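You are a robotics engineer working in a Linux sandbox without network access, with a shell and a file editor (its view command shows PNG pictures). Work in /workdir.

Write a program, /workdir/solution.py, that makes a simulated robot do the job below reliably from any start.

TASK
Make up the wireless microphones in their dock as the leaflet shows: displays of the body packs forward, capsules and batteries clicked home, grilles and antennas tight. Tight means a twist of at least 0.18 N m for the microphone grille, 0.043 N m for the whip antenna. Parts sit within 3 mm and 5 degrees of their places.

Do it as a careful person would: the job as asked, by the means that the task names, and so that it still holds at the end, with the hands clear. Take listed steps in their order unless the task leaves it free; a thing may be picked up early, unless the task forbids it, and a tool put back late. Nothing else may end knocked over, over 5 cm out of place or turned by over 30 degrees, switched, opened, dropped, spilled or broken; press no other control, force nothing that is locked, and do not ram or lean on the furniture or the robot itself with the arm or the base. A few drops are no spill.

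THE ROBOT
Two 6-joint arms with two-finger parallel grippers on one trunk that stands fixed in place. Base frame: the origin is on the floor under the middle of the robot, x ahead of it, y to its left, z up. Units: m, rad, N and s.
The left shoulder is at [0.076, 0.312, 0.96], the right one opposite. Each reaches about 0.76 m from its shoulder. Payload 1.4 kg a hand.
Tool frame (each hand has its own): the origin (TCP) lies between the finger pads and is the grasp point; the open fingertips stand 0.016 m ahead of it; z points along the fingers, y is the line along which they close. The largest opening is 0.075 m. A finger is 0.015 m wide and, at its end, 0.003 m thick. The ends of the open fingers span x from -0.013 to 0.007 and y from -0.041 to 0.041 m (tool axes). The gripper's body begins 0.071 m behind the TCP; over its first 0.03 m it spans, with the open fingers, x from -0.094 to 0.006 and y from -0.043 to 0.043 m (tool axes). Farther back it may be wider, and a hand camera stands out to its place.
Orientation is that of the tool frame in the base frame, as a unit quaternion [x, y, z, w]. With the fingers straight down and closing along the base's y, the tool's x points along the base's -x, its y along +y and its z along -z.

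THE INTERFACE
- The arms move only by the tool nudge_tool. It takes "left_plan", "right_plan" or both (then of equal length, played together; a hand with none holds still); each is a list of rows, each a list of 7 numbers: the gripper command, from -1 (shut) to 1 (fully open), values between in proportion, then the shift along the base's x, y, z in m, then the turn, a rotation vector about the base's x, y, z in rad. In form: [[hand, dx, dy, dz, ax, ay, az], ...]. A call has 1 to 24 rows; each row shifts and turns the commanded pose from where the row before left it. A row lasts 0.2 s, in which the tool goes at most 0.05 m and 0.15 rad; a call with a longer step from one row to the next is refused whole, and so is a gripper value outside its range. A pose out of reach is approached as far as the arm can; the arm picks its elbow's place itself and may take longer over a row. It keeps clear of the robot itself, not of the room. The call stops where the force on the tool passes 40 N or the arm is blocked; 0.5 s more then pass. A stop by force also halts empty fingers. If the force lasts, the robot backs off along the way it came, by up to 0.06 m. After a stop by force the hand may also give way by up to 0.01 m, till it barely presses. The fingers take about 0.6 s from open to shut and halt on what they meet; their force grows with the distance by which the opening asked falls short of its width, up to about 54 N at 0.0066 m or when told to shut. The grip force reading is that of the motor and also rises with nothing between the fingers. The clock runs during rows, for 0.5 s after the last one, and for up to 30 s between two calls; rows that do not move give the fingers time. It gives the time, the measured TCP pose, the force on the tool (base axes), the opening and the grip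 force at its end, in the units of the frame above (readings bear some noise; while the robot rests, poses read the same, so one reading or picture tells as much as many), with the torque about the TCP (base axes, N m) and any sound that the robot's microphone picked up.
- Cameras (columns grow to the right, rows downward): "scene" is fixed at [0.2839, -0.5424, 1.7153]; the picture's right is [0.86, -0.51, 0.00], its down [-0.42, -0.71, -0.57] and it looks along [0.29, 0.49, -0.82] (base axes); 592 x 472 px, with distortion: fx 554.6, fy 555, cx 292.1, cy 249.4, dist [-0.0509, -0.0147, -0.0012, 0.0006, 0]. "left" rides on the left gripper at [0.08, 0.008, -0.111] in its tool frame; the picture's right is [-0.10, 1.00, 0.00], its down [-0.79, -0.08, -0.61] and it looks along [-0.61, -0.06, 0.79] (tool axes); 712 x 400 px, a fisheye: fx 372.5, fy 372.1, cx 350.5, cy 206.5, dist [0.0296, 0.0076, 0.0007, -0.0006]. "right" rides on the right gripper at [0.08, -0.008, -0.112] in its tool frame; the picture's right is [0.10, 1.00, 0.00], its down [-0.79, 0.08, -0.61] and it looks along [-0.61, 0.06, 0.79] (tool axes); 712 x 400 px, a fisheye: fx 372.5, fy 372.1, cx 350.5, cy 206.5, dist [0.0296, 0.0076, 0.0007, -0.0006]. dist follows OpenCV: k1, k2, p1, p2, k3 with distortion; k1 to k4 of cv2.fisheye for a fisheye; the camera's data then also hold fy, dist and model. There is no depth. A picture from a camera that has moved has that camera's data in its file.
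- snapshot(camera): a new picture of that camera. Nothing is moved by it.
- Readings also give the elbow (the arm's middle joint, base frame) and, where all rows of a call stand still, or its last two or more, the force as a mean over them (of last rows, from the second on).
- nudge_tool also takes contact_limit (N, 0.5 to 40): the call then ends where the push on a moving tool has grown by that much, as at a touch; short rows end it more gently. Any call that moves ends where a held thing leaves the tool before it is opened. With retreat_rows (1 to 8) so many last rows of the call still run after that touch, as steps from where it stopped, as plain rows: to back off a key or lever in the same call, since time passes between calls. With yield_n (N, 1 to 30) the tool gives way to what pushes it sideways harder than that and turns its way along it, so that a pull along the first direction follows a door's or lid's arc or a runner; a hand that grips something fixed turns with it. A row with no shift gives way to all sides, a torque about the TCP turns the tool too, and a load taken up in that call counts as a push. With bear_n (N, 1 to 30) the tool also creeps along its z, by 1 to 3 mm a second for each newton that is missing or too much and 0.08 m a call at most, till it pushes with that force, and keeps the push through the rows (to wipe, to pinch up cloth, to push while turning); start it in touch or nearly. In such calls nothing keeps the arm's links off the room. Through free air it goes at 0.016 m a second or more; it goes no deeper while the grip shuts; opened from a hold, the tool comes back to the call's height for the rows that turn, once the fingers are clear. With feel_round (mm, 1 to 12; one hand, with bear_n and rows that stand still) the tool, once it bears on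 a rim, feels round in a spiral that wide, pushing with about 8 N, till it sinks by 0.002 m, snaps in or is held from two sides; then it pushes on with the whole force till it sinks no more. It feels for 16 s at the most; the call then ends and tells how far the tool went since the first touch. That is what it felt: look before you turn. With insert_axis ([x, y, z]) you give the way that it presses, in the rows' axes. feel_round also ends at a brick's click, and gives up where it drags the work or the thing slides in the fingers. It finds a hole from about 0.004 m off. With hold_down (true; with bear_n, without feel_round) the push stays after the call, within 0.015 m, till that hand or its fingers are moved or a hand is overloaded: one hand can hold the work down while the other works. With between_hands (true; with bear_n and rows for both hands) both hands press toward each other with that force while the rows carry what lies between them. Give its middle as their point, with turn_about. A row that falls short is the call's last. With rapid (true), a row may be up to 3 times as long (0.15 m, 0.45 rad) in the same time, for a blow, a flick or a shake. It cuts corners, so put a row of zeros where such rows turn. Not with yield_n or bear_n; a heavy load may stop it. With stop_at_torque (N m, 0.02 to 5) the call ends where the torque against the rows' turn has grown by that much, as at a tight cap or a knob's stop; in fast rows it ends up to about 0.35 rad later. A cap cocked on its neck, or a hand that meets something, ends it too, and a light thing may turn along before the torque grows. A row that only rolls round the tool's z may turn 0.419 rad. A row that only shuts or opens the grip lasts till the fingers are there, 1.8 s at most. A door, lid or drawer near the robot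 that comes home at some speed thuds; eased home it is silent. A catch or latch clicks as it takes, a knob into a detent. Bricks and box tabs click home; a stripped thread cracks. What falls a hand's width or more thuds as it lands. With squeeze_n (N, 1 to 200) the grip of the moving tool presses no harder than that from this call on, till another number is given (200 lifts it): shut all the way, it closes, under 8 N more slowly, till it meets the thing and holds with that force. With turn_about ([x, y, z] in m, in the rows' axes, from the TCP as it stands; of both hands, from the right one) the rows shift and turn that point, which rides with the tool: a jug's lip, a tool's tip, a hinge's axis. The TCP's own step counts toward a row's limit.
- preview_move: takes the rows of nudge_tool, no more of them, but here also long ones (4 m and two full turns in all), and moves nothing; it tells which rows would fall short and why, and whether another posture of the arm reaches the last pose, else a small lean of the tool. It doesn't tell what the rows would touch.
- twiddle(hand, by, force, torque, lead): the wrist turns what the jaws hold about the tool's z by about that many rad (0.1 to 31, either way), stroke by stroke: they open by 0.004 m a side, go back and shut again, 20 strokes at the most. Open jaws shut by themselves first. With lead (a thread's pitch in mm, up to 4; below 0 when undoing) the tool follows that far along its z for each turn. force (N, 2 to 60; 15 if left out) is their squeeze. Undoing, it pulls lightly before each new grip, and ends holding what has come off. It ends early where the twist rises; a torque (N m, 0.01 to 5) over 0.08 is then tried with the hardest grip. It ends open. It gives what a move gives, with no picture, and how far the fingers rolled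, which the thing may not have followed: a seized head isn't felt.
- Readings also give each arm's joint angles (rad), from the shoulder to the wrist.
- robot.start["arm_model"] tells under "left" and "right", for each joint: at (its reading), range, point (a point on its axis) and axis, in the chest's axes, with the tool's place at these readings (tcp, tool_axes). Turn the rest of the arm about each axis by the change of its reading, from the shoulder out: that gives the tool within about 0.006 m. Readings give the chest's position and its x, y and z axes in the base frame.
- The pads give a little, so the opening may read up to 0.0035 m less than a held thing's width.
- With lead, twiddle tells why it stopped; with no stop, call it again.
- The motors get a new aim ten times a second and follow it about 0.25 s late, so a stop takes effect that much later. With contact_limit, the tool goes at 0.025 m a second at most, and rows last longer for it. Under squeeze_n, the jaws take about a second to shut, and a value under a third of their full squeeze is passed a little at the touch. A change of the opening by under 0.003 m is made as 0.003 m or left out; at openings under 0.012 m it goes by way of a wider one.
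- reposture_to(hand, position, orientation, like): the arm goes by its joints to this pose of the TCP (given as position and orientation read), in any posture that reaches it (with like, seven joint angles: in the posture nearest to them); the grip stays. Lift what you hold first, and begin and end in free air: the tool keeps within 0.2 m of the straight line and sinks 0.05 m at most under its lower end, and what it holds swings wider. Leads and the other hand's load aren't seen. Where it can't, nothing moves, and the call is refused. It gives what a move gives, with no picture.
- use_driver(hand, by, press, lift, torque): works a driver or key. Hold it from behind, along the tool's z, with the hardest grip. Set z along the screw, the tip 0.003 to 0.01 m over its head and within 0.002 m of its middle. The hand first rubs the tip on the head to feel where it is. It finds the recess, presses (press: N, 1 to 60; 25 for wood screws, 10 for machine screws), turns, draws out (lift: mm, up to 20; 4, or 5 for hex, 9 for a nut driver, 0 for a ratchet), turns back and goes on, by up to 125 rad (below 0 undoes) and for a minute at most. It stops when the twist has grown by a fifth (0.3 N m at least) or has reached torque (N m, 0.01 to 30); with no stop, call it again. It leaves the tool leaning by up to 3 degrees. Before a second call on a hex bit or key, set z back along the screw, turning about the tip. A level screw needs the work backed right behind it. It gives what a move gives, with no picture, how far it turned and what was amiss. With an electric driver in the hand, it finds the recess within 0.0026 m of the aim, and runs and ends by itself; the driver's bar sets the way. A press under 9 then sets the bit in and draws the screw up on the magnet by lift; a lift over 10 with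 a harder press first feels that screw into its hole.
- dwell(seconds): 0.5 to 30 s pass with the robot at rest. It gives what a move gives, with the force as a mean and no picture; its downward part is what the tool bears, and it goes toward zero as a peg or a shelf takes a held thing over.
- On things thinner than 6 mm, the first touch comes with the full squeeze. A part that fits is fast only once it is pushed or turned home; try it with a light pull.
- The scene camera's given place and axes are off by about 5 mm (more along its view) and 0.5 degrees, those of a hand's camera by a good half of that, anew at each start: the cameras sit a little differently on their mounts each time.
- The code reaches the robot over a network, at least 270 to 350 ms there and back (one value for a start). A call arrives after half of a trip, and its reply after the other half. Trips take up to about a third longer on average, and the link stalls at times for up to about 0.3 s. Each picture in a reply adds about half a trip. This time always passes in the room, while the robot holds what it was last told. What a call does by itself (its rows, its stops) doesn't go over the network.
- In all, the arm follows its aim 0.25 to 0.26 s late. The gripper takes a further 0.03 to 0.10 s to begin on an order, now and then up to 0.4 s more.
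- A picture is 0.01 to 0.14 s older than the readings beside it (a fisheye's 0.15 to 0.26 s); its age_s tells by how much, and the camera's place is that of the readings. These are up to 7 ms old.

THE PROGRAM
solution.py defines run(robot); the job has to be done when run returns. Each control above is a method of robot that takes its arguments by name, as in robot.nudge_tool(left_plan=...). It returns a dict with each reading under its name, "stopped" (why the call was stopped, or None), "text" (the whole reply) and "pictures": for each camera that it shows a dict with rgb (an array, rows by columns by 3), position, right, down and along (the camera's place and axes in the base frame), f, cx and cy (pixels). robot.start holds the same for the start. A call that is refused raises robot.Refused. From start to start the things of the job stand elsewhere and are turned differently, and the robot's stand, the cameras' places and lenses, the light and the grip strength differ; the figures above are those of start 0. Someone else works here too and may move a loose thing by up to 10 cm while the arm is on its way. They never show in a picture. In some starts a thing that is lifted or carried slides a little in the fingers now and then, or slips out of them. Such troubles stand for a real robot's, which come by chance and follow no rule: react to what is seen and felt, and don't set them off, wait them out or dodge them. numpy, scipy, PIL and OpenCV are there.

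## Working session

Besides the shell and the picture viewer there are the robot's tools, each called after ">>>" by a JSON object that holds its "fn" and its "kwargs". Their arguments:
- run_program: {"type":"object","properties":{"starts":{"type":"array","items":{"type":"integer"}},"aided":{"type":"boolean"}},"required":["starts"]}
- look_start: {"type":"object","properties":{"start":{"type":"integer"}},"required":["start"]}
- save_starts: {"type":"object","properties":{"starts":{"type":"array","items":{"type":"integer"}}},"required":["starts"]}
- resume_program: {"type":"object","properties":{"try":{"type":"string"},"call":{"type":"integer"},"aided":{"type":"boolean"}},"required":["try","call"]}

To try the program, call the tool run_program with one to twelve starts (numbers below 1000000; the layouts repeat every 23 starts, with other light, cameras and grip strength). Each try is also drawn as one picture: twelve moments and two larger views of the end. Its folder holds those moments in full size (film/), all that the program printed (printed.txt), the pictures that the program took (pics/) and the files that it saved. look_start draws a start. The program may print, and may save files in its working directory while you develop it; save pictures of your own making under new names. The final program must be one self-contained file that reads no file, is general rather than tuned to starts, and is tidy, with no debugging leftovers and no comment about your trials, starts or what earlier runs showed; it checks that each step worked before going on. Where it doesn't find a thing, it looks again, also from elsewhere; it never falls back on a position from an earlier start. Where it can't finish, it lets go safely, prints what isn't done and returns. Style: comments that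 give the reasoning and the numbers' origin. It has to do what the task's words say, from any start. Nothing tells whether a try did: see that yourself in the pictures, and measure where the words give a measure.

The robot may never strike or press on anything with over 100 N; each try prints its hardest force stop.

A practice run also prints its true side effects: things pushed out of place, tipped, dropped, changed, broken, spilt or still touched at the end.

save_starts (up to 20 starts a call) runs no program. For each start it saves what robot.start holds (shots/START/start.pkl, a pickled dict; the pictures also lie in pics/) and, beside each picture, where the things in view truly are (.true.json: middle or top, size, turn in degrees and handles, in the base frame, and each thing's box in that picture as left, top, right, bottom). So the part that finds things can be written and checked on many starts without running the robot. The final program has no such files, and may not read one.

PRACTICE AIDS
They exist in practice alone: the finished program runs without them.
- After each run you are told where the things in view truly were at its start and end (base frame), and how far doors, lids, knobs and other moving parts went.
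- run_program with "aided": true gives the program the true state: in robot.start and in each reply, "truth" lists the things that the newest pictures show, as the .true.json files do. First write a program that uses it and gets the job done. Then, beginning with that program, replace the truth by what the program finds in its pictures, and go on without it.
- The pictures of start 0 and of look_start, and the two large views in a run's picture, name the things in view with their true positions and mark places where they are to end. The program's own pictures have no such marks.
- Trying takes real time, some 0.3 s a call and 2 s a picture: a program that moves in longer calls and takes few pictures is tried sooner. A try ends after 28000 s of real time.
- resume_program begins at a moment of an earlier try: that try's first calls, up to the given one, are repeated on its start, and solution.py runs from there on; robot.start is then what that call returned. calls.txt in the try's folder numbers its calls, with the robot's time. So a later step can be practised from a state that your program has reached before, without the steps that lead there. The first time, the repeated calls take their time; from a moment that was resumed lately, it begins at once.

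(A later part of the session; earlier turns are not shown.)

```bash
cd /workdir && cat src/e_sight.py
```

```text
# ----------------------------------------------------------------------------
# What lies where, as seen
# ----------------------------------------------------------------------------
# The robot's shelf, column, mast and turntables, measured in the scene pictures.
TRUNK = Shape('trunk', [brick((-80, 160), (-470, 470), (850, 900), HAND_COLOUR), tube(90, 0, 860, HAND_COLOUR),
                        tube(35, 900, 1500, HAND_COLOUR, at=(-20, 0))]
              + [tube(40, 900, 1000, HAND_COLOUR, at=base[:2] / MM) for base in BASE.values()])
# The leaflet is an A3 card that leans back by 28 degrees over a flat foot; its face looks along -y.
PAPER = (200, 197, 188)
LEAFLET = Shape('leaflet', [Solid([(x, y + back, z) for x in (-210, 210) for y, z in ((0, 0), (140, 263)) for back in (0, 2)],
                                  PAPER, tapered=True), brick((-210, 210), (0, 193), (0, 1), PAPER)], mottled=True)
LARGE = [LEAFLET, DOCK, HOLDER]
STOCK = LARGE + [RED_RING, BLUE_RING, BLACK_PACK, BEIGE_PACK] + 2 * [HANDLE, CAPSULE, GRILLE, ANTENNA, BATTERY]

RESTING = spread_of((1.0, 1.0, 0.05), (0.05, 0.05, 1.0))  # on the table: free only to slide and turn
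PERCHED = spread_of(0.8, 1.8)
REACH, CELL = 0.8, 0.01
CELLS = np.stack(np.meshgrid(np.arange(0, 1.2, CELL), np.arange(-1, 1, CELL), TABLE_Z), -1)[:, :, 0]


def reach_to(points):
    """How far points are, in plan, from the nearer arm's turntable."""
    return np.hypot(points[..., 0] - BASE['left'][0], np.abs(points[..., 1]) - BASE['left'][1])


def telling(view, thing):
    """Whether a picture can tell how a thing lies. It can't at a grazing angle, nor of a pack that is seen edge-on.
    How a grille has rolled shows only from close above."""
    sight = unit(view.eye - thing.middle)
    if thing.may_roll:
        return angle_between(sight, UP) < 58 * DEG and view.grain(thing.middle) < 0.9 * MM
    return angle_between(sight, UP) < 68 * DEG and (thing.shape not in PACKS or abs(sight @ thing.T[:3, 1]) > 0.2)


def perched(shape, T):
    """Whether a fallen part rests on a curve or on another thing, so that its height and tilt are not exactly known."""
    flat = shift(0, 0, TABLE_Z) @ np.array(RESTS.get(shape, [UPRIGHT]) + FALLS.get(shape, []) * (shape is not GRILLE))
    return not np.all(np.abs(np.abs(flat[:, 2]) - np.abs(T[2])) < [0.06, 0.06, 0.06, 4 * MM], 1).any()


class Thing(Frame):
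    def __init__(self, estimate, shape):
        super().__init__(estimate, None, np.eye(4), RESTING, shape)
        self.name, self.seat = shape.name, None
        self.freedom, self.pivot = RESTING, None
        self.grain = np.inf  # of the last picture in which its colours were matched; inf while its pose is in doubt
        self.fell = False
        self.slide = None  # the spread by which it may slide in a hand or a seat

    def rest_on(self, parent, local, freedom, pivot=None):
        """Set the pose, with the spread by which the thing can move there."""
        self.freedom, self.pivot = freedom, pivot
        self.put(parent, local, freedom, pivot)

    def move_to(self, T):
        self.origin = self.origin @ inverse(self.T) @ T

    def shake(self, share):
        """Allow for a move by this share of its freedom. However often they are shaken, a seat keeps its part about
        its axis, and the pads keep flat sides square to them."""
        keep = np.sqrt(max(1 - share ** 2, 0))
        if self.seat and self.parent:
            self.estimate.fade(self.slot, np.array([keep, keep, 1, keep, keep, keep]), 0)
        elif isinstance(self.parent, Arm) and self.shape not in ROUND:
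            self.estimate.fade(self.slot, np.array([1, keep, 1, keep, 1, keep]), 0)
        self.loosen(share * self.freedom, self.pivot)

    def jolt(self, share):
        """A push on a part may have shifted all that it sits on."""
        self.shake(share)
        if isinstance(self.parent, Thing):
            self.parent.jolt(share)

    def rides_on(self, frame):
        return self.parent is frame or (isinstance(self.parent, Thing) and self.parent.rides_on(frame))

    @property
    def loose(self):
        return self.parent is None or self.parent.shape is HOLDER

    @property
    def may_roll(self):
        return self.fell and self.shape is GRILLE

    @property
    def root(self):
        """The loose thing that carries this one."""
        return self if self.loose or not isinstance(self.parent, Thing) else self.parent.root

    @property
    def middle(self):
        return place(self.T, self.shape.centre)


class Sight:
    def __init__(self, robot):
        self.robot, self.estimate, self.rng = robot, Estimate(), np.random.default_rng(0)
        self.arms = [Arm(robot, side, self.estimate) for side in BASE]
        self.arms[0].partner, self.arms[1].partner = self.arms[::-1]
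        self.fingers = {arm: [Frame(self.estimate, arm, np.eye(4), spread_of(0.2, 0.1), f) for f in FINGERS]
                        for arm in self.arms}
        self.scene = Frame(self.estimate, None, camera_pose(robot.start['pictures']['scene']), spread_of(6, 0.5))
        self.things, self.lost = [], [Thing(self.estimate, shape) for shape in STOCK]
        # Cells of the table that were seen with nothing on them: ever, and in the present search.
        self.bare, self.searched = np.zeros((2,) + CELLS.shape[:2], bool)

    def all(self, shape):
        return [thing for thing in self.things if thing.shape is shape]

    def forget(self, thing):
        if thing in self.things:
            self.things.remove(thing)
            self.lost.append(thing)
        self.searched[:] = False

    def in_view(self, view, thing):
        corners = thing.shape.centre + thing.shape.size / 2 * np.array([[0, 0, 0], *np.eye(3), *-np.eye(3)])
        return view.shows(view.project(place(thing.T, corners))).any()

    def look(self, arm=None):
        """Take a picture with an arm's camera, else the scene camera, and bring all that is known up to date.

        Gives (edge length, share found) for each thing in view.
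        """
        name, camera = (arm.side, arm.camera) if arm else ('scene', self.scene)
        picture = self.robot.snapshot(camera=name)['pictures'][name]
        if arm:
            arm.set_read(camera_pose(picture) @ inverse(arm.mount))  # the same reading with more digits
            for frame, sign in zip(self.fingers[arm], (-1, 1)):
                frame.put(arm, shift(0, sign * arm.width / 2, 0), spread_of((0.2, 0.6, 0.2), 0.1))
        view = self.view = View(picture, camera.T)
        canvas, things = Canvas(view), [thing for thing in self.things if self.in_view(view, thing)]
        for thing in things:
            thing.shake(0.12)
        seen = self.align(canvas, camera, things)
        if seen is None:
            return {}
        self.chart(canvas)
        for thing in {t.root for t in things if t.root.loose}:
            length, share = np.array([seen[t] for t in things if t.root is thing]).T
            if length @ (0.4 - share) > 3:
                thing.grain = np.inf
        # Edges only polish a pose. Colours tell where a thing has gone, or which way round it lies, so they
        # are asked again when its edges fit poorly or it shows far larger than before, if the view can tell.
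        doubted = [t for t in things if t.loose and seen[t][0] > 5 and telling(view, t)
                   and (seen[t][1] < 0.6 or max(view.grain(t.middle), 0.008 * t.shape.radius) < 0.85 * t.grain)]
        if (doubted or self.lost) and self.bare.sum() > 100:
            seen.update(self.fit(view, camera, self.find(canvas, camera, doubted, seen)))
        return {thing: seen[thing] for thing in self.things if thing in seen}

    def align(self, canvas, camera, things):
        """Fit the estimate to a picture; gives None if that can't be used.

        Where most edges are missed, the hand may be farther from its readings than was allowed for. That is tried too.
        """
        estimate, arm, trials = self.estimate, camera.parent, []
        x, cov = estimate.x, estimate.cov
        for doubt in (0, 1, 2) if arm else (0,):
            estimate.x, estimate.cov = x.copy(), cov.copy()
            canvas.view.T = camera.T
            if doubt:
                estimate.loosen(arm.play, doubt * spread_of(2.5, 0.8))
            usable = self.register(canvas, camera, things)
            seen = self.fit(canvas.view, camera, things + self.fingers.get(arm, [])) if usable else None
            length, share = np.array([(20, 0.7 * usable)] + [seen[t] for t in things if usable and not t.rides_on(arm or camera)]).T
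            trials.append((np.average(share, weights=length) - 0.08 * bool(doubt), seen, estimate.x, estimate.cov))
            if trials[-1][0] > 0.6:
                break
        _, seen, estimate.x, estimate.cov = max(trials, key=lambda trial: trial[0])
        if len(trials) > 1: print('   align', np.array([t[0] for t in trials]) * 100, estimate.x[arm.play] * 1e3)  # DEV
        canvas.view.T = camera.T
        return seen

    def pin(self, view, camera, thing, pixel, noise):
        """Take it that a thing's middle is seen at this pixel."""
        view.T = camera.T
        H = view.rates(thing.middle[None])[0] @ (thing.rates() - camera.rates())
        self.estimate.observe(H, H @ self.estimate.x + pixel - view.project(thing.middle), [noise] * 2)
        view.T = camera.T

    def register(self, canvas, camera, things):
        """Where the picture may be off by more than edges can bridge, first bring the things onto their colours.

        Such errors are mostly the camera's, so they shift all things together in a few ways. These are searched.
        Gives whether the picture can be used: one that shows only scraps of what is known would fit anywhere.
        """
        view, seeing = canvas.view, camera.rates()
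        things = [t for t in things if not t.rides_on(camera.parent or camera) and view.shows(view.project(t.middle))]
        if not things:
            return True
        values, vectors = np.linalg.eigh(self.estimate.cov)
        twists = [(t.rates() - seeing) @ vectors * np.sqrt(np.maximum(values, 0)) for t in things]
        middles = np.array([t.middle for t in things])
        ways, sizes, modes = np.linalg.svd(np.vstack(view.rates(middles) @ twists), full_matrices=False)
        doubt = np.median(np.linalg.norm((ways * sizes).reshape(len(things), -1), axis=1))  # pixels
        if doubt < 7:
            return True
        self.hide_robot(canvas, camera)
        dabs = [[a[0] for a in canvas.dabs(t.shape, t.T[None], 60)[:3]] + [swatches(t.shape)[3][:60]] for t in things]
        points, area, distance, tints = map(np.concatenate, zip(*dabs))
        pixels, owner = view.project(points), np.repeat(np.arange(len(things)), 60)
        shifts = view.rates(points) @ (twists @ modes[:6].T)[owner]
        area *= render(view.eye, unit(points - view.eye), [(t.shape, t.T) for t in things])[2] == owner
        # Small things pin a picture as well as large ones do.
        area /= np.sqrt(np.bincount(owner, area) + 50)[owner]
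        mottled = np.array([t.shape.mottled for t in things])[owner]

        def rate(tries):
            at, in_picture = canvas.under(pixels + np.einsum('ndk,...k->...nd', shifts, tries))
            shown = area * in_picture * (distance < canvas.depth[at])
            return shown * canvas.gain(at, misfit(canvas.tints[at], tints), mottled), shown

        tries, best = self.rng.normal(size=(1500, shifts.shape[2])), None
        for step in (0.5, 0.3, 0.15, 0.08, 0.04):
            order = np.argsort(0.5 * np.sum(tries ** 2, 1) - in_batches(lambda some: rate(some)[0].sum(1), 100, tries))
            best = tries[order[0]]
            tries = np.vstack([best, np.repeat(tries[order[:20]], 25, 0) + step * self.rng.normal(size=(500, len(best)))])
        gains, shown = rate(best)
        matched = np.bincount(owner, gains) > 0.3 * np.bincount(owner, area) + 0.1
        print('   register %.0f of %.0f, %d of %d, doubt %.0f' % (gains.sum(), shown.sum(), matched.sum(), len(things), doubt))  # DEV
        if gains.sum() < max(0.4 * shown.sum(), 1.6 * doubt):
            return doubt < 14
        pixels = view.project(middles) + (ways[:, :6] * sizes[:6] @ best).reshape(-1, 2)
        for k in np.nonzero(matched)[0]:
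            self.pin(view, camera, things[k], pixels[k], 3 + 0.1 * things[k].shape.radius / view.grain(middles[k]))
        return True

    def screens(self, view, frames):
        """All the other bodies that may hide these frames."""
        screens = [(t.shape, t.T) for t in self.things if t not in frames and self.in_view(view, t)] + [(TRUNK, np.eye(4))]
        for arm in self.arms:
            screens += arm.bodies()[:1] if self.fingers[arm][0] in frames else arm.bodies()
        return screens

    def fit(self, view, camera, frames):
        """Fit the estimate to the picture's edges.

        A thing that fits poorly may have been nudged or caught on a wrong edge, so it gets a second try with
        more play. Whatever still isn't where it should be is left out, and the rest fitted again.
        """
        estimate, seen, retried = self.estimate, {}, False
        start, screens = estimate.x.copy(), self.screens(view, frames)
        while frames:
            cov, length, agreed = fit_edges(view, camera, frames, screens)
            seen.update(zip(frames, zip(length, agreed)))
            poor = [f for f in frames if isinstance(f, Thing) and seen[f][0] > 15 and seen[f][1] < 0.6]
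            wrong = [f for f in frames if seen[f][0] > 0 and seen[f][1] < 0.45]
            if not wrong and (retried or not poor):
                estimate.cov = cov
                break
            estimate.x = start.copy()
            if poor and not retried:
                for thing in poor:
                    thing.shake(2.5)
            else:
                screens += [(f.shape, f.T) for f in wrong]
                frames = [f for f in frames if f not in wrong]
            retried = True
        view.T = camera.T
        return seen

    def chart(self, canvas):
        """Note the cells of the table that show its colour."""
        at, in_picture = canvas.under(canvas.view.project(CELLS))
        green = cv2.morphologyEx((in_picture & (canvas.table[at] < 4)).astype(np.uint8), cv2.MORPH_OPEN, np.ones((3, 3))) > 0
        self.searched |= green
        self.bare |= green

    def hide_robot(self, canvas, camera):
        if canvas.depth.min() > 0:
            for arm in self.arms:
                own = arm.camera is camera
                hand = [canvas.covered(*body)[0] for body in arm.bodies()]
                links = [canvas.within(centre, radius + 0.01) for centre, radius in zip(*arm.balls())]
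                canvas.blank(np.concatenate(hand + links[11 * own:]), 8)
            canvas.blank(canvas.covered(TRUNK, np.eye(4))[0], 6)

    def orient(self, canvas, thing, T):
        """The pose of a grille that may have rolled, given a pose T that puts its ball where the picture shows it."""
        eye = canvas.view.eye
        rests = np.concatenate([[UPRIGHT]] + [rot_z(np.arange(0, 360, 6) * DEG) @ rest for rest in FALLS[GRILLE]])
        balls = place(rests, [BALL])[:, 0]
        for step in (5 * MM, 2 * MM):
            sight = place(T, BALL) - eye
            poses = shift(eye + np.outer((TABLE_Z + balls[:, 2] - eye[2]) / sight[2], sight) - balls) @ rests
            poses = np.concatenate([shift(x, y, 0) @ poses for x, y in product((0, -step, step), repeat=2)])
            band, collar = in_batches(canvas.banded, 500, poses).T
            # On the table the collar mirrors it, and can't be seen. The axis known so far has to be clearly beaten.
            known = (angle_between(poses[:, :3, 2], thing.T[:3, 2]) < 7 * DEG) & (thing in self.things)
            T = poses[np.argmax(2 * band + np.where(poses[:, 2, 2] > 0.9, 0.5, collar) + known * (0.1 + 0.4 * (thing.grain < np.inf)))]
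        return T

    def near(self, thing, point):
        return [t for t in self.things if t is not thing and t.shape.distance(place(inverse(t.T), point)) < thing.shape.radius + 0.015]

    def gaps(self, thing, poses):
        """For a stack of poses of a thing: its least gap to the table, to the other things, and to either on its freest side.

        A thing at rest touches something on all sides of its middle.
        """
        points = place(poses, thing.shape.skin)
        to_table = points[..., 2] - TABLE_Z
        to_others = np.min([to_table + 1] + [t.shape.distance(place(inverse(t.T), points)) for t in self.near(thing, points.mean((0, 1)))], 0)
        sides = np.moveaxis((points - points.mean(1, keepdims=True)) @ rot_z(np.arange(0, 360, 30) * DEG)[:, :3, 0].T, -1, 0) > 0
        return to_table.min(1), to_others.min(1), np.where(sides, np.minimum(to_table, to_others), 1).min(2).max(0)

    def propped(self, canvas, thing, T):
        """The best pose of a part that looks much as if it had the pose T, but may lean or lie on other things.

        Poses are tilted and slid along the line of sight by chance. Those that fit the colours and could be at rest breed.
        """
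        shape, poses = thing.shape, T[None]
        for step in np.geomspace(1, 0.05, 14):
            poses, chance = np.resize(poses, (240, 4, 4)), step * self.rng.normal(size=(7, 240))
            middles = place(poses, [shape.centre])[:, 0]
            slides = 0.15 * shape.radius * chance[:3].T + 0.015 * chance[3, :, None] * unit(canvas.view.eye - middles)
            poses = shift(middles + slides) @ rot_x(chance[4] / 2) @ rot_y(chance[5] / 2) @ rot_z(chance[6] / 4) @ shift(-middles) @ poses
            to_table, to_others, freest = self.gaps(thing, poses)
            least = np.minimum(to_table, to_others)
            poses = shift(0, 0, -least) @ poses
            unrest = np.maximum(freest, to_others) - least
            poses = poses[np.argsort(-canvas.rate(shape, poses, 150).evidence * np.exp(-unrest / (0.015 + 0.03 * step)))[:20]]
        return poses[0]

    def guesses(self, canvas, thing, outline):
        """Likely poses of a thing, as (odds, pose, parent). One that isn't lost is sought only round its place."""
        shape, near = thing.shape, np.inf if thing in self.lost else thing.shape.radius

        def allowed(xy):
            reached = reach_to(xy) < REACH + 0.5 * (shape is LEAFLET)
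            return reached & inside(outline, xy, -0.05) & (np.linalg.norm(xy - thing.middle[:2], axis=1) < near)

        if thing.may_roll:
            balls = canvas.search(shape, FALLS[GRILLE][0], allowed, self.rng)
            return [(1.0, self.orient(canvas, thing, T), None) for T in balls[canvas.rate(shape, balls).match > 0.45]]
        # Antennas come in their holder, and only batteries come on any of their faces.
        rests = RESTS.get(shape, [UPRIGHT]) + FALLS.get(shape, []) * (thing.fell or shape is BATTERY)
        guesses = [(1.0 if rest is rests[0] else 0.8, T, None) for rest in rests if thing.fell or shape is not ANTENNA
                   for T in canvas.search(shape, rest, allowed, self.rng)]
        for holder in self.all(HOLDER) if shape is ANTENNA else []:
            holes = holder.T @ ANTENNA_HOLES
            guesses += [(1.5, T, holder) for T in holes[allowed(holes[:, :2, 3])]]
        if not thing.fell or shape in LARGE:
            return guesses
        # A pose on the table says nothing of a part that lies on the holder, since that would hide it.
        rough = [T for _, T, parent in guesses if not parent]
        for holder, rest in product(self.all(HOLDER), rests):
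            rough += list(canvas.search(shape, shift(0, 0, HOLDER.size[2]) @ rest,
                                        lambda xy: allowed(xy) & (np.linalg.norm(xy - holder.middle[:2], axis=1) < 0.12), self.rng))
        rough = np.reshape([T for T in rough if self.near(thing, place(T, shape.centre))], (-1, 4, 4))
        rating = canvas.rate(shape, rough)
        worth = rating.evidence * (rating.match > 0.4)
        return guesses + [(0.9, self.propped(canvas, thing, turned_round(shape, rough[k], angle)), None)
                          for k in np.argsort(-worth)[:2] if worth[k] > 10 for angle in (0, np.pi)]

    def offers(self, canvas, thing, guesses):
        """The guesses that the colours bear out, with their evidence."""
        shape, offers = thing.shape, []
        ratings = canvas.rate(shape, np.reshape([T for _, T, _ in guesses], (-1, 4, 4)))
        for (odds, T, parent), rating in zip(guesses, map(Rating._make, zip(*ratings))):
            # Much of the tall leaflet stands against the floor, where nothing can be told.
            if (rating.shown > (0.25 if shape is LEAFLET else 0.5) and rating.match > (0.45 if shape.mottled or thing.may_roll else 0.6)
                    and rating.evidence > max(0.2 * rating.size, 10)):
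                offers.append((odds * rating.evidence, odds, T, parent))
        return sorted(offers, key=lambda offer: -offer[0])

    def borne(self, thing, T):
        """Whether a fallen part can lie in a pose: outside all else, and flat on the table unless something holds it up."""
        if not thing.fell or thing.shape in LARGE + [GRILLE]:
            return True
        _, to_others, freest = self.gaps(thing, T[None])
        return to_others > -4 * MM and (max(to_others, freest) < 4 * MM or not perched(thing.shape, T))

    def polish(self, canvas, thing, offers):
        """Of these offers, turned and slid, the one whose edges and colours agree best: (pose, parent) or None.

        The pose that the thing has had so far competes too, and has to be clearly beaten.
        """
        shape, screens, trials = thing.shape, self.screens(canvas.view, [thing]), []

        def attempt(odds, T, parent):
            play = spread_of(0.4, 0.7) if parent else RESTING * 4 + np.array([1, 1, 0, 0, 0, 0]) * 0.02 * shape.radius
            if not parent and shape is not GRILLE and perched(shape, T):
                play = np.maximum(play, PERCHED)
            T, _, agreed = fit_alone(canvas.view, shape, T, play, screens)
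            trials.append((odds * agreed * canvas.rate(shape, T[None]).evidence[0], odds, T, parent, agreed))

        for _, odds, T, parent in offers:
            decided = shape is GRILLE or (shape in ROUND and T[2, 2] ** 2 > 0.9)
            for angle in [0] if decided else [0, np.pi] + [k * np.pi + a for k in (0, 1) for a in (-0.4, 0.4)] * (shape not in ROUND):
                attempt(odds, turned_round(shape, T, angle), parent)
        if thing in self.things and not thing.may_roll:
            attempt(1.1 * offers[0][1], thing.T, thing.parent)
        # Long edges agree however far a thing is slid along them.
        _, odds, T, parent, _ = max(trials, key=lambda trial: trial[0])
        if shape in (DOCK, HOLDER, HANDLE):
            for step in (-0.3, -0.17, -0.08, 0.08, 0.17, 0.3):
                attempt(odds, shift(step * shape.radius * unit(T[:3, shape.size.argmax()] * [1, 1, 0])) @ T, parent)
        # The leaflet can't be a piece of something larger, so its edges may make up for unclear surroundings. A grille that
        # has rolled lies in its own deep shadow, and its collar gleams.
        for _, _, T, parent, agreed in sorted(trials, key=lambda trial: -trial[0]):
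            slack = max(agreed - 0.8, 0) if shape is LEAFLET else 0.17 * thing.may_roll
            if agreed > 0.55 - slack and canvas.stands_free(shape, T) > 0.7 - slack and (parent or self.borne(thing, T)):
                return T, parent
        return None

    def retrace(self, arm, thing, length, share):
        """Seek, in the last picture, a thing that has slid in its seat or in the hand by more than edges can bridge.

        Its present pose, with that `share` of so much edge found, has to be clearly beaten. Gives the share afterwards.
        """
        def possible(poses):
            return (shape.distance(place(inverse(poses) @ parent.T, [PAD]))[..., 0] < 8 * MM) | (parent not in self.arms)

        def merit(T, length, agreed):
            # Both measures add up to 1.5 for a true pose and 0.8 by chance. A short outline may match anywhere, and turns are rare.
            return np.sqrt(length) * (agreed + canvas.outlined(shape, T, T[None])[0] - 0.8) - 4 * np.linalg.norm(gap(T, thing.T)[3:])

        view, shape, parent = self.view, thing.shape, thing.parent
        slides = thing.slide * self.rng.standard_t(4, (2500, 6))
        if parent in self.arms:
            slides[:, :3] -= self.rng.triangular(-0.015, 0.01, 0.045, (2500, 1)) * parent.T[2, :3] * [1, 0, 1]  # mostly it sinks
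        about = shift(place(thing.local, shape.centre) if thing.pivot is None else thing.pivot)
        poses = parent.T @ about @ np.array([small_move(d) for d in slides]) @ inverse(about) @ thing.local
        canvas, screens, found = Canvas(view), self.screens(view, [thing]), None
        for body in screens:
            at, depth = canvas.covered(*body)
            canvas.depth.flat[at] = depth
        evidence = np.where(possible(poses), canvas.outlined(shape, thing.T, poses), -np.inf)
        pixels, to_beat = view.project(place(poses, shape.skin[::10])), max(merit(thing.T, length, share), 0) + 2
        for _ in range(10):
            best = evidence.argmax()
            T, length, agreed = fit_alone(view, shape, poses[best], spread_of(1.0, 2.5), screens)
            if agreed > 0.5 and possible(T) and (rating := merit(T, length, agreed)) > to_beat:
                found, to_beat = T, rating
            evidence[np.abs(pixels - pixels[best]).max((1, 2)) < 6] = -np.inf
        if found is None:
            return share
        slide = gap(inverse(parent.T) @ found, thing.origin) * (thing.slide > 0)
        print('   retrace', thing.name, '%.2f -> %.1f' % (share, to_beat), gap(inverse(parent.T) @ found, thing.local) * 1e3)  # DEV
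        thing.rest_on(parent, moved(thing.origin, slide), thing.freedom, thing.pivot)
        thing.loosen(0.3 * thing.slide, thing.pivot)
        return self.fit(view, arm.camera, [t for t in self.things if self.in_view(view, t)] + self.fingers[arm]).get(thing, (0, 0))[1]

    def find(self, canvas, camera, doubted, seen):
        """Look for lost and doubted things. Gives those that got a new pose.

        The thing with most evidence goes first and takes its pixels from the others.
        """
        view, outline, found = canvas.view, CELLS[self.bare][:, :2], []
        self.hide_robot(canvas, camera)
        canvas.keep_to(outline)
        for thing in self.things:
            if thing not in doubted:
                canvas.paint(thing.shape, thing.T)
        for thing in list(doubted):
            rating = canvas.rate(thing.shape, thing.T[None])
            if rating.shown > 0.5 and (rating.bare > 0.5 or (rating.shown > 0.85 and seen[thing][1] < 0.4)):
                doubted.remove(thing)
                self.forget(thing)
            # A part of a long thing would fit as well farther along it.
            elif rating.shown < (0.85 if thing.shape is DOCK or (thing.shape in LARGE and seen[thing][1] > 0.6) else 0.5):
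                doubted.remove(thing)
                canvas.paint(thing.shape, thing.T)
                if rating.bare > 0.12 and rating.size > 1000:
                    print('   bare', thing.name, rating)  # DEV
                    thing.grain = np.inf
        for large in (True, False):
            sought = {t: self.guesses(canvas, t, outline) for t in doubted + self.lost if (t.shape in LARGE) == large}
            while sought := {t: guesses for t, guesses in sought.items() if guesses}:
                offers = {t: self.offers(canvas, t, guesses) for t, guesses in sought.items()}
                thing = max(offers, key=lambda t: offers[t][0][0] if offers[t] else 0)
                if not offers[thing]:
                    break
                best = [offer for offer in offers[thing][:3] if offer[0] > 0.7 * offers[thing][0][0]]
                result = self.polish(canvas, thing, best)
                if result is None:
                    sought[thing] = [guess for guess in sought[thing] if not any(guess[1] is offer[2] for offer in best)]
                    continue
                if not (thing in doubted and seen[thing][1] > 0.6 and not thing.may_roll
                        and same_pose(thing.shape, result[0], thing.T, MM + 2 * view.grain(thing.middle))):
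                    self.settle(view, camera, thing, *result)
                    found.append(thing)
                whole = thing.shape not in LARGE or canvas.rate(thing.shape, thing.T[None]).shown > 0.85
                thing.grain = view.grain(thing.middle) if whole and telling(view, thing) else np.inf
                canvas.paint(thing.shape, thing.T)
                del sought[thing]
        # Of two things that seem to stand in one place, the smaller is a piece of the larger or its shadow.
        for small, large in product([t for t in self.things if t.parent is None], repeat=2):
            if small.shape.radius < large.shape.radius:
                if large.shape.distance(place(inverse(large.T) @ small.T, small.shape.skin)).min() < -5 * MM:
                    print('   overlap', small.name, large.name)  # DEV
                    self.forget(small)
        return [thing for thing in found if thing in self.things]

    def settle(self, view, camera, thing, T, parent):
        if thing in self.lost:
            self.lost.remove(thing)
            self.things.append(thing)
        if parent:
            thing.rest_on(parent, inverse(parent.T) @ T, spread_of(0.4, 0.7), np.zeros(3))
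        else:
            thing.rest_on(None, T, PERCHED if perched(thing.shape, T) else RESTING)
            thing.loosen(spread_of((200, 200, 0), 0) + 3 * thing.freedom)
            self.pin(view, camera, thing, view.project(thing.middle), 1.5)
```

```bash
cd /workdir && cat src/c_vision.py
```

```text
# ----------------------------------------------------------------------------
# Cameras
# ----------------------------------------------------------------------------
def camera_pose(picture):
    u, _, vt = np.linalg.svd(np.column_stack([picture['right'], picture['down'], picture['along']]))
    return pose(u @ vt, picture['position'])


class View:
    """A picture with its lens and the pose from which it was taken."""

    def __init__(self, picture, T):
        self.T, self.rgb = T, picture['rgb']
        self.focal = np.array([picture['f'], picture['fy']])
        self.middle = np.array([picture['cx'], picture['cy']])
        self.dist, self.fisheye = np.asarray(picture['dist'], float), picture['model'] == 'fisheye'
        self.size = np.array(self.rgb.shape[1::-1])

    @cached_property
    def smooth(self):
        return cv2.GaussianBlur(self.rgb.astype(np.float32), (0, 0), 0.7)

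    @property
    def eye(self):
        return self.T[:3, 3]

    def stretch(self, angle):
        k, a2 = self.dist, np.minimum(angle ** 2, 2.5)
        return 1 + a2 * (k[0] + a2 * (k[1] + a2 * (k[2] + a2 * k[3])))

    def project(self, points):
        c = (np.asarray(points, float) - self.eye) @ self.T[:3, :3]
        if self.fisheye:
            r = np.hypot(c[..., 0], c[..., 1]) + 1e-12
            angle = np.arctan2(r, c[..., 2])
            return c[..., :2] * (angle * self.stretch(angle) / r)[..., None] * self.focal + self.middle
        k1, k2, p1, p2, k3 = self.dist
        a, b = np.moveaxis(c[..., :2] / np.maximum(c[..., 2:], 1e-3), -1, 0)
        r2 = np.minimum(a * a + b * b, 1.0)
        k = 1 + r2 * (k1 + r2 * (k2 + r2 * k3))
        return np.stack([a * k + 2 * p1 * a * b + p2 * (r2 + 2 * a * a),
                         b * k + p1 * (r2 + 2 * b * b) + 2 * p2 * a * b], -1) * self.focal + self.middle

    def rates(self, points):
        """How each point's pixel moves for a twist (shift at the base's origin, turn) of what it lies on."""
        step = self.project(points + 1e-5 * np.eye(3)[:, None]) - self.project(points)
        slope = step.transpose(1, 2, 0) / 1e-5
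        return np.concatenate([slope, np.cross(points[:, None], slope)], -1)

    def grain(self, point):
        """The size of a pixel at that point."""
        return np.linalg.norm(point - self.eye, axis=-1) / self.focal[0]

    def rays(self, pixels):
        xy = (np.asarray(pixels, float).reshape(-1, 2) - self.middle) / self.focal
        if self.fisheye:
            bent = angle = np.linalg.norm(xy, axis=1) + 1e-12
            for _ in range(5):
                angle = bent / self.stretch(angle)
            c = np.c_[xy * (np.sin(angle) / bent)[:, None], np.cos(angle)]
        else:
            xy = cv2.undistortPoints(xy[:, None], np.eye(3), self.dist)[:, 0] if len(xy) else xy
            c = unit(np.c_[xy, np.ones(len(xy))])
        return c @ self.T[:3, :3].T

    def on_level(self, rays, z):
        return self.eye + rays * ((z - self.eye[2]) / np.minimum(rays[:, 2], -1e-3))[:, None]

    def shows(self, pixels, border=4):
        within = (pixels > border) & (pixels < self.size - 1 - border)
        return within[..., 0] & within[..., 1]

    def colours(self, pixels):
        """Colours at a 2-d array of pixel positions."""
        return cv2.remap(self.smooth, pixels.astype(np.float32), None, cv2.INTER_LINEAR,
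                         borderMode=cv2.BORDER_REPLICATE)


def render(eye, rays, bodies):
    """Depth, colour and owner along these rays for a list of (shape, pose). An unknown colour is nan."""
    depth, owner = np.full(len(rays), np.inf), np.full(len(rays), -1)
    on_table = rays[:, 2] < TABLE_Z - eye[2]
    colour = np.where(on_table[:, None], TABLE_COLOUR, np.nan)
    for index, (shape, T) in enumerate(bodies):
        R = T[:3, :3]
        to_centre = R @ shape.centre + T[:3, 3] - eye
        along = rays @ to_centre
        near = np.nonzero((to_centre @ to_centre - along ** 2 < shape.radius ** 2) & (along > -shape.radius))[0]
        if not len(near):
            continue
        local_eye, local_rays = (eye - T[:3, 3]) @ R, rays[near] @ R
        for solid in shape.solids:
            met, reach, face = solid.hits(local_eye, local_rays)
            front = reach < depth[near[met]]
            met = near[met[front]]
            depth[met], owner[met] = reach[front], index
            # The light comes from above, so upright faces are darker than level ones.
            colour[met] = solid.colour * (0.66 + 0.34 * solid.normals[face[front]] @ R[2])[:, None]
    return depth, colour, owner


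class Edges:
    """Points on the visible edges of some of the bodies, with the change of colour expected across each."""

    def __init__(self, view, bodies, wanted, spacing):
        ends, owner, trust = [np.zeros((0, 2, 3))], [], []
        for index in wanted:
            shape, T = bodies[index]
            eye = (view.eye - T[:3, 3]) @ T[:3, :3]
            for solid in shape.solids:
                if solid.trust:
                    ends.append(place(T, solid.outline(eye)))
                    owner += [index] * len(ends[-1])
                    trust += [solid.trust] * len(ends[-1])
        ends, owner, trust = np.vstack(ends), np.array(owner, int), np.array(trust)
        length = np.linalg.norm(np.diff(view.project(ends), axis=1)[:, 0], axis=1) / spacing
        count = np.clip(np.floor(length + np.arange(len(length)) * 0.618 % 1), 0, 80).astype(int)
        edge = np.repeat(np.arange(len(count)), count)
        part = (np.arange(len(edge)) - np.repeat(np.cumsum(count) - count, count) + 0.5) / count[edge]
        points = ends[edge, 0] + (ends[edge, 1] - ends[edge, 0]) * part[:, None]
        inside = view.shows(view.project(points))
        points, edge = points[inside], edge[inside]
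        pixels, owner = view.project(points), owner[edge]
        along = unit(view.project(points + 1e-4 * unit(ends[edge, 1] - ends[edge, 0])) - pixels)
        normals = np.c_[-along[:, 1], along[:, 0]]
        beside = pixels + np.array([1.2, -1.2, 3, -3])[:, None, None] * normals
        depth, colour, seen = (a.reshape(4, len(points), *a.shape[1:]) for a in render(view.eye, view.rays(beside), bodies))
        own = np.linalg.norm(points - view.eye, axis=1)
        hidden = ((depth < own - 2 * MM) & (seen != owner)).any(0) | (depth[:2].max(0) < own - 3 * MM)
        change = colour[0] - colour[1]
        unknown = np.isnan(change[:, 0])
        change = np.nan_to_num(change)
        contrast = np.linalg.norm(change, axis=1)
        # An edge within a body that has another close by is easily mistaken for that one.
        crowded = (seen[:2] == owner).all(0) & ~(np.linalg.norm(colour[2:] - colour[:2], axis=2) < 20).all(0)
        keep = ~hidden & ~crowded & ((contrast > 22) | unknown) & (seen[:2] == owner).any(0)
        self.weight = (trust[edge] * np.where(unknown, 0.4, np.minimum(contrast / 70, 1)))[keep]
        self.owner, self.normals = owner[keep], normals[keep]
        # Less likely, either side lies in shade, which about halves its brightness.
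        shaded = np.nan_to_num([colour[0] / 2 - colour[1], colour[0] - colour[1] / 2])
        self.changes = np.array([unit(change), *0.85 * unit(shaded)])[:, keep]
        self.local = points[keep]
        for index in np.unique(self.owner):
            self.local[self.owner == index] = place(inverse(bodies[index][1]), self.local[self.owner == index])

    def points(self, bodies):
        T = np.array([T for _, T in bodies])[self.owner]
        return np.einsum('nij,nj->ni', T[:, :3, :3], self.local) + T[:, :3, 3]

    def search(self, view, pixels, reach):
        """The three best steps of the expected colour across each edge: offsets in pixels, and strengths up to 1."""
        at = np.arange(-np.ceil(reach.max()) - 1.5, np.ceil(reach.max()) + 1.6, 0.5)
        profile = view.colours(pixels[:, None] + at[:, None] * self.normals[:, None])
        slope = profile[:, 2:] - profile[:, :-2]
        size = np.linalg.norm(slope, axis=2)
        agreeing = np.maximum(np.einsum('nsk,cnk->cns', slope, self.changes).max(0), 0) ** 2 / (size + 1e-6)
        score = np.where(self.changes[0].any(1)[:, None], agreeing, size)
        a, b, c = score[:, :-2], score[:, 1:-1], score[:, 2:]
        peak = (b > a) & (b >= c) & (b > 4) & (np.abs(at[2:-2]) <= reach[:, None])
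        offset = at[2:-2] + peak * 0.25 * (a - c) / np.minimum(a - 2 * b + c, -1e-6)
        best = np.argsort(-b * peak, axis=1)[:, :3]
        return np.take_along_axis(offset, best, 1), np.minimum(np.take_along_axis(b * peak, best, 1) / 25, 1)


# ----------------------------------------------------------------------------
# The estimate: one Kalman filter over a tree of frames. Its states are the
# errors of both arms and cameras and the pose of each thing in its parent, so
# a picture of a part in the hand and of its seat sharpens their difference.
# ----------------------------------------------------------------------------
def adjoint(R, origin):
    """Twist (shift at the base's origin, turn) for a shift and turn in axes R about a point."""
    A = np.zeros((6, 6))
    A[:3, :3] = A[3:, 3:] = R
    A[:3, 3:] = np.cross(origin, R.T).T
    return A


class Estimate:
    def __init__(self):
        self.x, self.cov = np.zeros(0), np.zeros((0, 0))

    def add(self, spread, mean=0.0):
        slot = slice(len(self.x), len(self.x) + len(spread))
        self.x, self.cov = np.pad(self.x, (0, len(spread))), np.pad(self.cov, (0, len(spread)))
        self.reset(slot, spread, mean)
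        return slot

    def reset(self, slot, spread, mean=0.0):
        self.cov[slot], self.cov[:, slot], self.x[slot] = 0, 0, mean
        self.loosen(slot, spread)

    def loosen(self, slot, spread):
        self.cov[slot, slot] += np.diag(np.square(spread)) if np.ndim(spread) == 1 else spread @ spread.T

    def fade(self, slot, keep, spread):
        """Let a passing error die away and a new one of that spread take its place."""
        self.x[slot] *= keep
        self.cov.T[:, slot] *= keep
        self.cov[:, slot] *= keep
        self.loosen(slot, np.asarray(spread) * np.sqrt(1 - keep ** 2))

    def observe(self, H, value, noise, credible=np.inf):
        """Values that are off by more than `credible` spreads count the less, the farther off they are."""
        miss, doubt = value - H @ self.x, H @ self.cov @ H.T + np.diag(np.square(noise))
        gain = np.linalg.solve(doubt, H @ self.cov).T / max(miss @ np.linalg.solve(doubt, miss) / credible ** 2, 1)
        if credible < 99: CHI.append(miss @ np.linalg.solve(doubt, miss))  # DEV
        self.x = self.x + gain @ miss
        self.cov = self.cov - gain @ H @ self.cov


def spread_of(shift_mm, turn_deg):
    return np.r_[np.broadcast_to(shift_mm, 3) * MM, np.broadcast_to(turn_deg, 3) * DEG]


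class Frame:
    """A pose in a parent frame (None: the room). Its error is counted in the parent's axes."""

    def __init__(self, estimate, parent, local, spread, shape=None):
        self.estimate, self.shape = estimate, shape
        self.slot = estimate.add(spread)
        self.put(parent, local, spread)

    def put(self, parent, local, spread, pivot=None):
        self.parent, self.origin = parent, local
        self.estimate.reset(self.slot, np.zeros(6))
        self.loosen(spread, pivot)

    def hang_on(self, parent, spread):
        """Change the parent and stay in place."""
        self.put(parent, inverse(parent.T) @ self.T if parent else self.T, spread)

    def loosen(self, spread, pivot=None):
        """Add doubt. Its turns go about `pivot` (in the parent's frame), else about the shape's middle."""
        if pivot is None:
            pivot = place(self.local, self.shape.centre if self.shape else np.zeros(3))
        self.estimate.loosen(self.slot, adjoint(np.eye(3), pivot - self.local[:3, 3]) * spread)

    @property
    def local(self):
        return moved(self.origin, self.estimate.x[self.slot])

    @property
    def T(self):
        return self.parent.T @ self.local if self.parent else self.local

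    def rates(self):
        """The frame's twist for each state of the estimate."""
        above = self.parent.T if self.parent else np.eye(4)
        A = self.parent.rates() if self.parent else np.zeros((6, len(self.estimate.x)))
        A[:, self.slot] = adjoint(above[:3, :3], (above @ self.local)[:3, 3])
        return A


def fit_edges(view, camera, frames, screens):
    """Move the estimate till the frames' edges lie on the picture's.

    `screens` are further (shape, pose) that only hide things. Gives the new covariance and, for each
    frame, the length of edge in view and the share of it that was found.
    """
    estimate, count = camera.estimate, len(frames)
    start, cov, own = estimate.x.copy(), estimate.cov, np.zeros((count, 6))

    def posed():
        view.T = camera.T
        return [(f.shape, moved(f.T, own[i])) for i, f in enumerate(frames)] + screens

    bodies = posed()
    seeing = camera.rates()
    A = np.vstack([f.rates() - seeing for f in frames])
    about = np.array([adjoint(np.eye(3), T[:3, 3]) for _, T in bodies[:count]])
    prior = A @ cov @ A.T
    blocks = [slice(6 * i, 6 * i + 6) for i in range(count)]
    for i, b in enumerate(blocks):
        # Shading and shapes are never modelled exactly, so a picture may have a whole body some 0.4 pixels off.
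        middle = place(bodies[i][1], frames[i].shape.centre)
        slack = adjoint(np.eye(3), middle) * spread_of(0.15, 0.25) * max(view.grain(middle) / (0.4 * MM), 1)
        prior[b, b] += slack @ slack.T
    twist, reach, edges, travel = np.zeros(6 * count), None, None, np.inf
    for final in (False,) * 6 + (True,):
        if travel > 1.5:
            edges, travel = Edges(view, bodies, range(count), 3.0), 0.0
        if not len(edges.owner):
            estimate.x = start
            return cov, np.zeros(count), np.zeros(count)
        points = edges.points(bodies)
        J, pixels = np.einsum('nd,ndk->nk', edges.normals, view.rates(points)), view.project(points)
        mine = [edges.owner == i for i in range(count)]
        if reach is None:
            doubt = [np.sqrt(np.max(np.sum(J[m] @ prior[b, b] * J[m], 1), initial=0)) for m, b in zip(mine, blocks)]
            reach = np.clip(3 * np.array(doubt), 3.0, 36.0)
        offset, strength = edges.search(view, pixels, reach[edges.owner])
        offset += np.sum(J * twist.reshape(-1, 6)[edges.owner], 1)[:, None]
        before = twist
        # Each edge is drawn softly to its candidates; the softness shrinks as the pose settles.
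        for softness in np.geomspace(0.6, 0.2, 6):
            scale = np.maximum(softness * reach, 0.6)[edges.owner, None]
            miss = offset - np.sum(J * twist.reshape(-1, 6)[edges.owner], 1)[:, None]
            share = strength * np.exp(-0.5 * (miss / scale) ** 2)
            share *= edges.weight[:, None] / (share.sum(1, keepdims=True) + 0.1) / (2 * scale) ** 2
            H, pull = np.zeros_like(prior), np.zeros(len(twist))
            for m, b in zip(mine, blocks):
                H[b, b], pull[b] = J[m].T @ (J[m] * share[m].sum(1)[:, None]), J[m].T @ (share * offset)[m].sum(1)
            gain = np.linalg.inv(np.eye(len(twist)) + H @ prior)
            twist = prior @ gain @ pull
        estimate.x = start + cov @ A.T @ gain @ pull
        own = np.linalg.solve(about, (twist - A @ (estimate.x - start)).reshape(-1, 6, 1))[..., 0]
        bodies = posed()
        step = np.abs(np.sum(J * (twist - before).reshape(-1, 6)[edges.owner], 1)).max()
        travel += step
        if final or (reach.max() <= 3.0 and step < 0.5):
            break
        reach = np.maximum(reach * 0.55, 3.0)
    # From close by it shows that the large things' edges are rounded off by a millimetre.
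    rounding = np.array([f.shape.solids[0].creases * MM for f in frames])[edges.owner] / view.grain(points)
    found = ((np.abs(miss) < np.maximum(rounding, 1.2)[:, None]) & (strength > 0.2)).any(1)
    length = np.array([edges.weight[m].sum() for m in mine])
    agreed = np.array([edges.weight[m & found].sum() for m in mine]) / np.maximum(length, 1e-9)
    agreed = np.interp(agreed, [0.06, 1], [0, 1])  # so much is found anywhere
    lever = A @ cov
    cov = cov - lever.T @ gain @ H @ lever
    return (cov + cov.T) / 2, length, agreed


def fit_alone(view, shape, T, play, screens):
    """Fit one shape's edges from a pose on, changing nothing else. Gives its pose, edge length and share found."""
    estimate = Estimate()
    frame = Frame(estimate, None, T, play, shape)
    _, length, agreed = fit_edges(view, Frame(estimate, None, view.T, np.zeros(6)), [frame], screens)
    return frame.T, length[0], agreed[0]
```

```bash
cd /workdir && cat src/b_shapes.py | sed -n 95,240p; grep -n "def expect" -A32 src/g_skills.py src/e_world.py
```

```text
    return brick(xs, ys, (z - 0.05, z + 0.05), colour, flat=True, **options)


def skin(solids, spacing):
    """Points spread over the solids; `spacing` gives their distance at each place."""
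    rng = np.random.default_rng(0)
    triangles = np.vstack([s.triangles for s in solids if not s.flat])
    area = np.linalg.norm(np.cross(triangles[:, 1] - triangles[:, 0], triangles[:, 2] - triangles[:, 0]), axis=1)
    picked = triangles[rng.choice(len(area), 3000, p=area / area.sum())]
    edges = np.vstack([s.ends[s.sharp] for s in solids if not s.flat])
    along = np.linspace(0.1, 0.9, 9)[:, None, None]
    pool = np.vstack([triangles.reshape(-1, 3), (edges[:, 0] * along + edges[:, 1] * (1 - along)).reshape(-1, 3),
                      np.einsum('nk,nkd->nd', rng.dirichlet(np.ones(3), len(picked)), picked)])
    points = []
    while len(pool):
        points.append(pool[0])
        pool = pool[np.linalg.norm(pool - pool[0], axis=1) > spacing(pool[0])]
    return np.array(points)


class Shape:
    """A `mottled` shape shows many other colours besides those of its solids."""

    def __init__(self, name, solids, mottled=False):
        self.name, self.solids, self.mottled = name, solids, mottled
        low = np.min([s.centre - s.half for s in solids], 0)
        high = np.max([s.centre + s.half for s in solids], 0)
        self.centre, self.size = (low + high) / 2, high - low
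        self.radius = max(np.linalg.norm(s.centre - self.centre) + s.radius for s in solids)
        self.skin = skin(solids, lambda p: max(6 * MM, self.radius / 8))

    def distance(self, points):
        return np.min([s.distance(points) for s in self.solids if not s.flat], 0)


# Sizes and colours are measured from close pictures of the parts. Each part's frame has its origin in
# the middle of its foot and z up its length, as it stands when assembled.
TABLE_Z = 0.742
TABLE_COLOUR = np.array([130.0, 165.0, 139.0])
GOLD, HOLE, BLACK = (165, 140, 58), (42, 43, 45), (38, 39, 36)
SOCKETS, POCKETS, DOCK_TOP = ((-122, 8), (-46, 8)), ((30, 8), (112, 8)), 46

# The label strip lies along the dock's -y side; its coloured squares tell the channels apart. The lit
# walls of the holes blur their rims, so these count for little.
DOCK = Shape('dock', [block(161.8, 49.6, 10, 0, DOCK_TOP, (166, 171, 175), creases=True),
                      patch((-152, 152), (-45.3, -21.5), DOCK_TOP, (75, 75, 77))]
             + [spot(16, DOCK_TOP, HOLE, at=at, trust=0.2) for at in SOCKETS]
             + [patch((x - 33.5, x + 33.5), (y - 12.5, y + 16.4), DOCK_TOP, HOLE, trust=0.2) for x, y in POCKETS]
             + [patch((x + 9.2, x + 21.5), (-40.5, -26.3), DOCK_TOP + 0.1, colour)
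                for x, colour in ((-122, (195, 72, 67)), (-46, (70, 118, 195)), (112, (212, 197, 169)))])
HOLDER = Shape('holder', [block(84.3, 28.2, 4, 0, 15.7, (208, 208, 203), creases=True)], mottled=True)
HANDLE = Shape('handle', [lathe([(14.3, 0), (14.9, 0.6), (17.1, 135)], (70, 73, 73)),
                          lathe([(12.5, 135), (12.5, 154), (11, 156)], (155, 160, 155)), tube(4.6, 156, 163, GOLD)])
RED_RING = Shape('red ring', [tube(17.7, 0, 11.8, (205, 75, 62)), spot(13.5, 11.8, (90, 80, 62), trust=0.5, vague=True)])
BLUE_RING = Shape('blue ring', [tube(17.7, 0, 11.8, (68, 118, 200)), spot(13.5, 11.8, (58, 85, 95), trust=0.5, vague=True)])
RINGS = (RED_RING, BLUE_RING)
CAPSULE = Shape('capsule', [lathe([(9.6, 0), (10.3, 0.7), (10.3, 7.8)], (50, 53, 49)),
                            lathe([(10.2, 7.8), (10.2, 24.3), (8.9, 26)], GOLD), spot(8.4, 26, (125, 130, 110), trust=0.5, vague=True)])
GRILLE = Shape('grille', [lathe([(17.5, 13), (20.6, 17), (23, 23), (23.6, 31), (23.1, 39), (21, 46), (15.3, 52), (4, 56)],
                                (62, 65, 69), rounding=(7, 16)), tube(17.3, 0, 13, (82, 102, 87), trust=0.3, vague=True)])
BALL = np.array([0, 0, 32]) * MM  # the middle of its ball, round which a bright band runs
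ANTENNA = Shape('antenna', [lathe([(6.55, 8), (6.55, 35), (2.7, 44)], BLACK, tapered=True),
                            tube(2, 44, 84, BLACK, vague=True), tube(2.8, 84, 90, BLACK, vague=True),
                            tube(6.4, 0, 8, (140, 155, 148), trust=0.4, vague=True)])
BATTERY = Shape('battery', [block(18.1, 7.1, 2, 0, 48.4, (215, 215, 211)), block(18.1, 7.1, 2, 48.4, 61.6, (230, 108, 70))])


def body_pack(name, colour, rim):
    """The display is on the -y face and the belt clip on the +y face. The display's black `rim` shows only on a pale pack."""
    body = [loop(32 - bevel, 12 - bevel, 4.2 - bevel, z, steps=3) for bevel, z in ((0.6, 0), (0, 0.6), (0, 80.8), (1.2, 82))]
    return Shape(name, [Solid(np.vstack(body), colour, (4.2, 0)), tube(2.8, 82, 88.4, GOLD, at=(22, 0)),
                        patch((-27.5, 9.5), (-7.2, 7.2), 82, np.multiply(colour, 0.4)),
                        brick((-21.3 - rim, 21.3 + rim), (-12.1, -12), (57.4 - rim, 74.4 + rim), (122, 138, 108), flat=True),
                        brick((-11.1, 11.1), (12, 15.5), (2, 69), (110, 132, 116), trust=0.5, vague=True)])


PACKS = BLACK_PACK, BEIGE_PACK = body_pack('black pack', (50, 56, 52), 0), body_pack('beige pack', (192, 174, 128), 1.5)

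# The gripper, in the tool frame. A finger's y counts from its pad.
HAND_COLOUR = (38, 38, 38)


def finger(sign):
    def section(z, back, inner, outer):
        return [(x, sign * y, z) for x in (6.5, back) for y in (inner, outer)]
    tip, kink = section(16.5, -3.5, 0, 2.5), section(-8, -22.5, 1, 8)
    root = section(-49, -54, 4.4, 25) + section(-60, -62, 4.8, 25)
    slide = brick((-94, 5), (0, sign * 25), (-72, -60), HAND_COLOUR, trust=0)
    return Shape('finger', [Solid(tip + kink, HAND_COLOUR), Solid(kink + root, HAND_COLOUR, trust=0), slide])


FINGERS = [finger(-1), finger(1)]
PAD = (0, 0, 5 * MM)  # the middle between the pads
PALM = Shape('palm', [brick((-94, 6), (-45, 45), (-101, -60), HAND_COLOUR, trust=0)])
FINGER_SKINS = [skin(f.solids, lambda p: 4 * MM + 0.14 * np.linalg.norm(p)) for f in FINGERS]
PALM_SKIN = skin(PALM.solids, lambda p: 18 * MM)


def lying(height_mm, rise=0.0, spin=0.0):
    """A part on its side with its top along x and its axis so high at its foot."""
    return shift(0, 0, height_mm * MM) @ rot_y(np.pi / 2 - rise) @ rot_z(spin)


def upside_down(shape):
    return shift(0, 0, shape.size[2]) @ rot_x(np.pi)


def rolled(tilt):
    """The grille on its ball, so many degrees from upright. The band stands out a millimetre."""
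    return shift(0, 0, MM - place(rot_y(tilt * DEG), GRILLE.solids[0].corners)[:, 2].min()) @ rot_y(tilt * DEG)


# How each part may safely be put down (the handle's taper lifts its top a little), and how else it may
# come to lie when it falls.
UPRIGHT = np.eye(4)
RESTS = {HANDLE: [lying(15, 2 / 135)], CAPSULE: [lying(10), UPRIGHT], ANTENNA: [lying(6.4)],
         BATTERY: [lying(7, 0, np.pi / 2), UPRIGHT]}
FALLEN_PACK = [lying(12, 0, np.pi / 2), lying(15.7, 0, -np.pi / 2), lying(32), lying(32, 0, np.pi)]
FALLS = {CAPSULE: [upside_down(CAPSULE)], GRILLE: [rolled(facet) for facet in (90, 111, 133, 156, 180)],
         BATTERY: [upside_down(BATTERY), lying(18.1)], BLACK_PACK: FALLEN_PACK, BEIGE_PACK: FALLEN_PACK,
         **dict.fromkeys(RINGS, [lying(17.7)])}
# So near the table the hand can't turn a part from its head onto its foot, but onto its side. The capsule is let go
# short of lying, and tips over.
TIPPING = {CAPSULE: [lying(18, -20 * DEG)], GRILLE: FALLS[GRILLE][:2]}
ROUND = (HANDLE, *RINGS, CAPSULE, GRILLE, ANTENNA)
ANTENNA_HOLES = shift(np.array([-62, -22, 22, 62]) * MM, 0, 4 * MM)  # in the holder, whichever way round it is


def same_pose(shape, A, B, within):
    """Whether two poses of a shape are about the same, but for its symmetry."""
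    across = angle_between(A[:3, 0], B[:3, 0])
    across = 0 if shape in ROUND else min(across, np.pi - across) if shape in (BATTERY, HOLDER) else across
    return (np.linalg.norm(place(A, shape.centre) - place(B, shape.centre)) < within
            and max(across, angle_between(A[:3, 2], B[:3, 2])) < 25 * DEG)


def turned_round(shape, T, angle):
    """A pose turned about the vertical through the middle of what shows by its colour."""
    middle = place(T, (0, 0, 24 * MM) if shape is ANTENNA else shape.centre)
    return shift(middle) @ rot_z(angle) @ shift(-middle) @ T


def resting(shape, rest, xy, heading):
    """The pose of a part that rests in this way with its middle over a point of the table."""
    middle, xy = place(rest, shape.centre), np.asarray(xy)
    return shift(xy[..., 0], xy[..., 1], TABLE_Z) @ rot_z(heading) @ shift(-middle[0], -middle[1], 0) @ rest
src/g_skills.py:228:    def expect(self, arm, thing):
src/g_skills.py-229-        """Look at a thing that the hand is making for; someone may have moved it, or what it sits on."""
src/g_skills.py-230-        was = thing.T
src/g_skills.py-231-        missed = not self.sees(arm, thing) and (thing.loose or thing.root.grain == np.inf)
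src/g_skills.py-232-        if missed or np.linalg.norm(gap(thing.T, was) / spread_of(25, 25)) > 1:
src/g_skills.py-233-            thing.root.grain = np.inf
src/g_skills.py-234-            thing.fell |= self.failures > 0  # by now it is likelier to have been knocked over
src/g_skills.py-235-            raise Trouble('the %s is not where it was thought to be' % thing.name)
src/g_skills.py-236-
src/g_skills.py-237-    def lose(self, thing):
src/g_skills.py-238-        """A part has fallen, with all that is on it. The dock can only have been moved, and keeps its parts."""
src/g_skills.py-239-        if thing.shape is DOCK:
src/g_skills.py-240-            return self.world.forget(thing)
src/g_skills.py-241-        for rider in [t for t in self.world.things if t is thing or t.rides_on(thing)]:
src/g_skills.py-242-            rider.hang_on(None, RESTING)
src/g_skills.py-243-            rider.seat, rider.fell = None, True
src/g_skills.py-244-            self.world.forget(rider)
src/g_skills.py-245-
src/g_skills.py-246-    def confirm(self, arm, thing):
src/g_skills.py-247-        if not self.sees(arm, thing):
src/g_skills.py-248-            self.inspect(thing)
src/g_skills.py-249-
src/g_skills.py-250-    def slipped(self, arm):
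src/g_skills.py-251-        return arm.width < arm.load_width - 5 * MM
src/g_skills.py-252-
src/g_skills.py-253-    def check_load(self, arm):
src/g_skills.py-254-        """Make sure that the thing is still in the hand, and see how it lies there now."""
src/g_skills.py-255-        thing = arm.load
src/g_skills.py-256-        if self.slipped(arm):
src/g_skills.py-257-            self.unload(arm)
src/g_skills.py-258-            self.lose(thing)
src/g_skills.py-259-            raise Trouble('the %s slipped out of the %s hand' % (thing.name, arm.side))
src/g_skills.py-260-        thing.shake(1.5)
```

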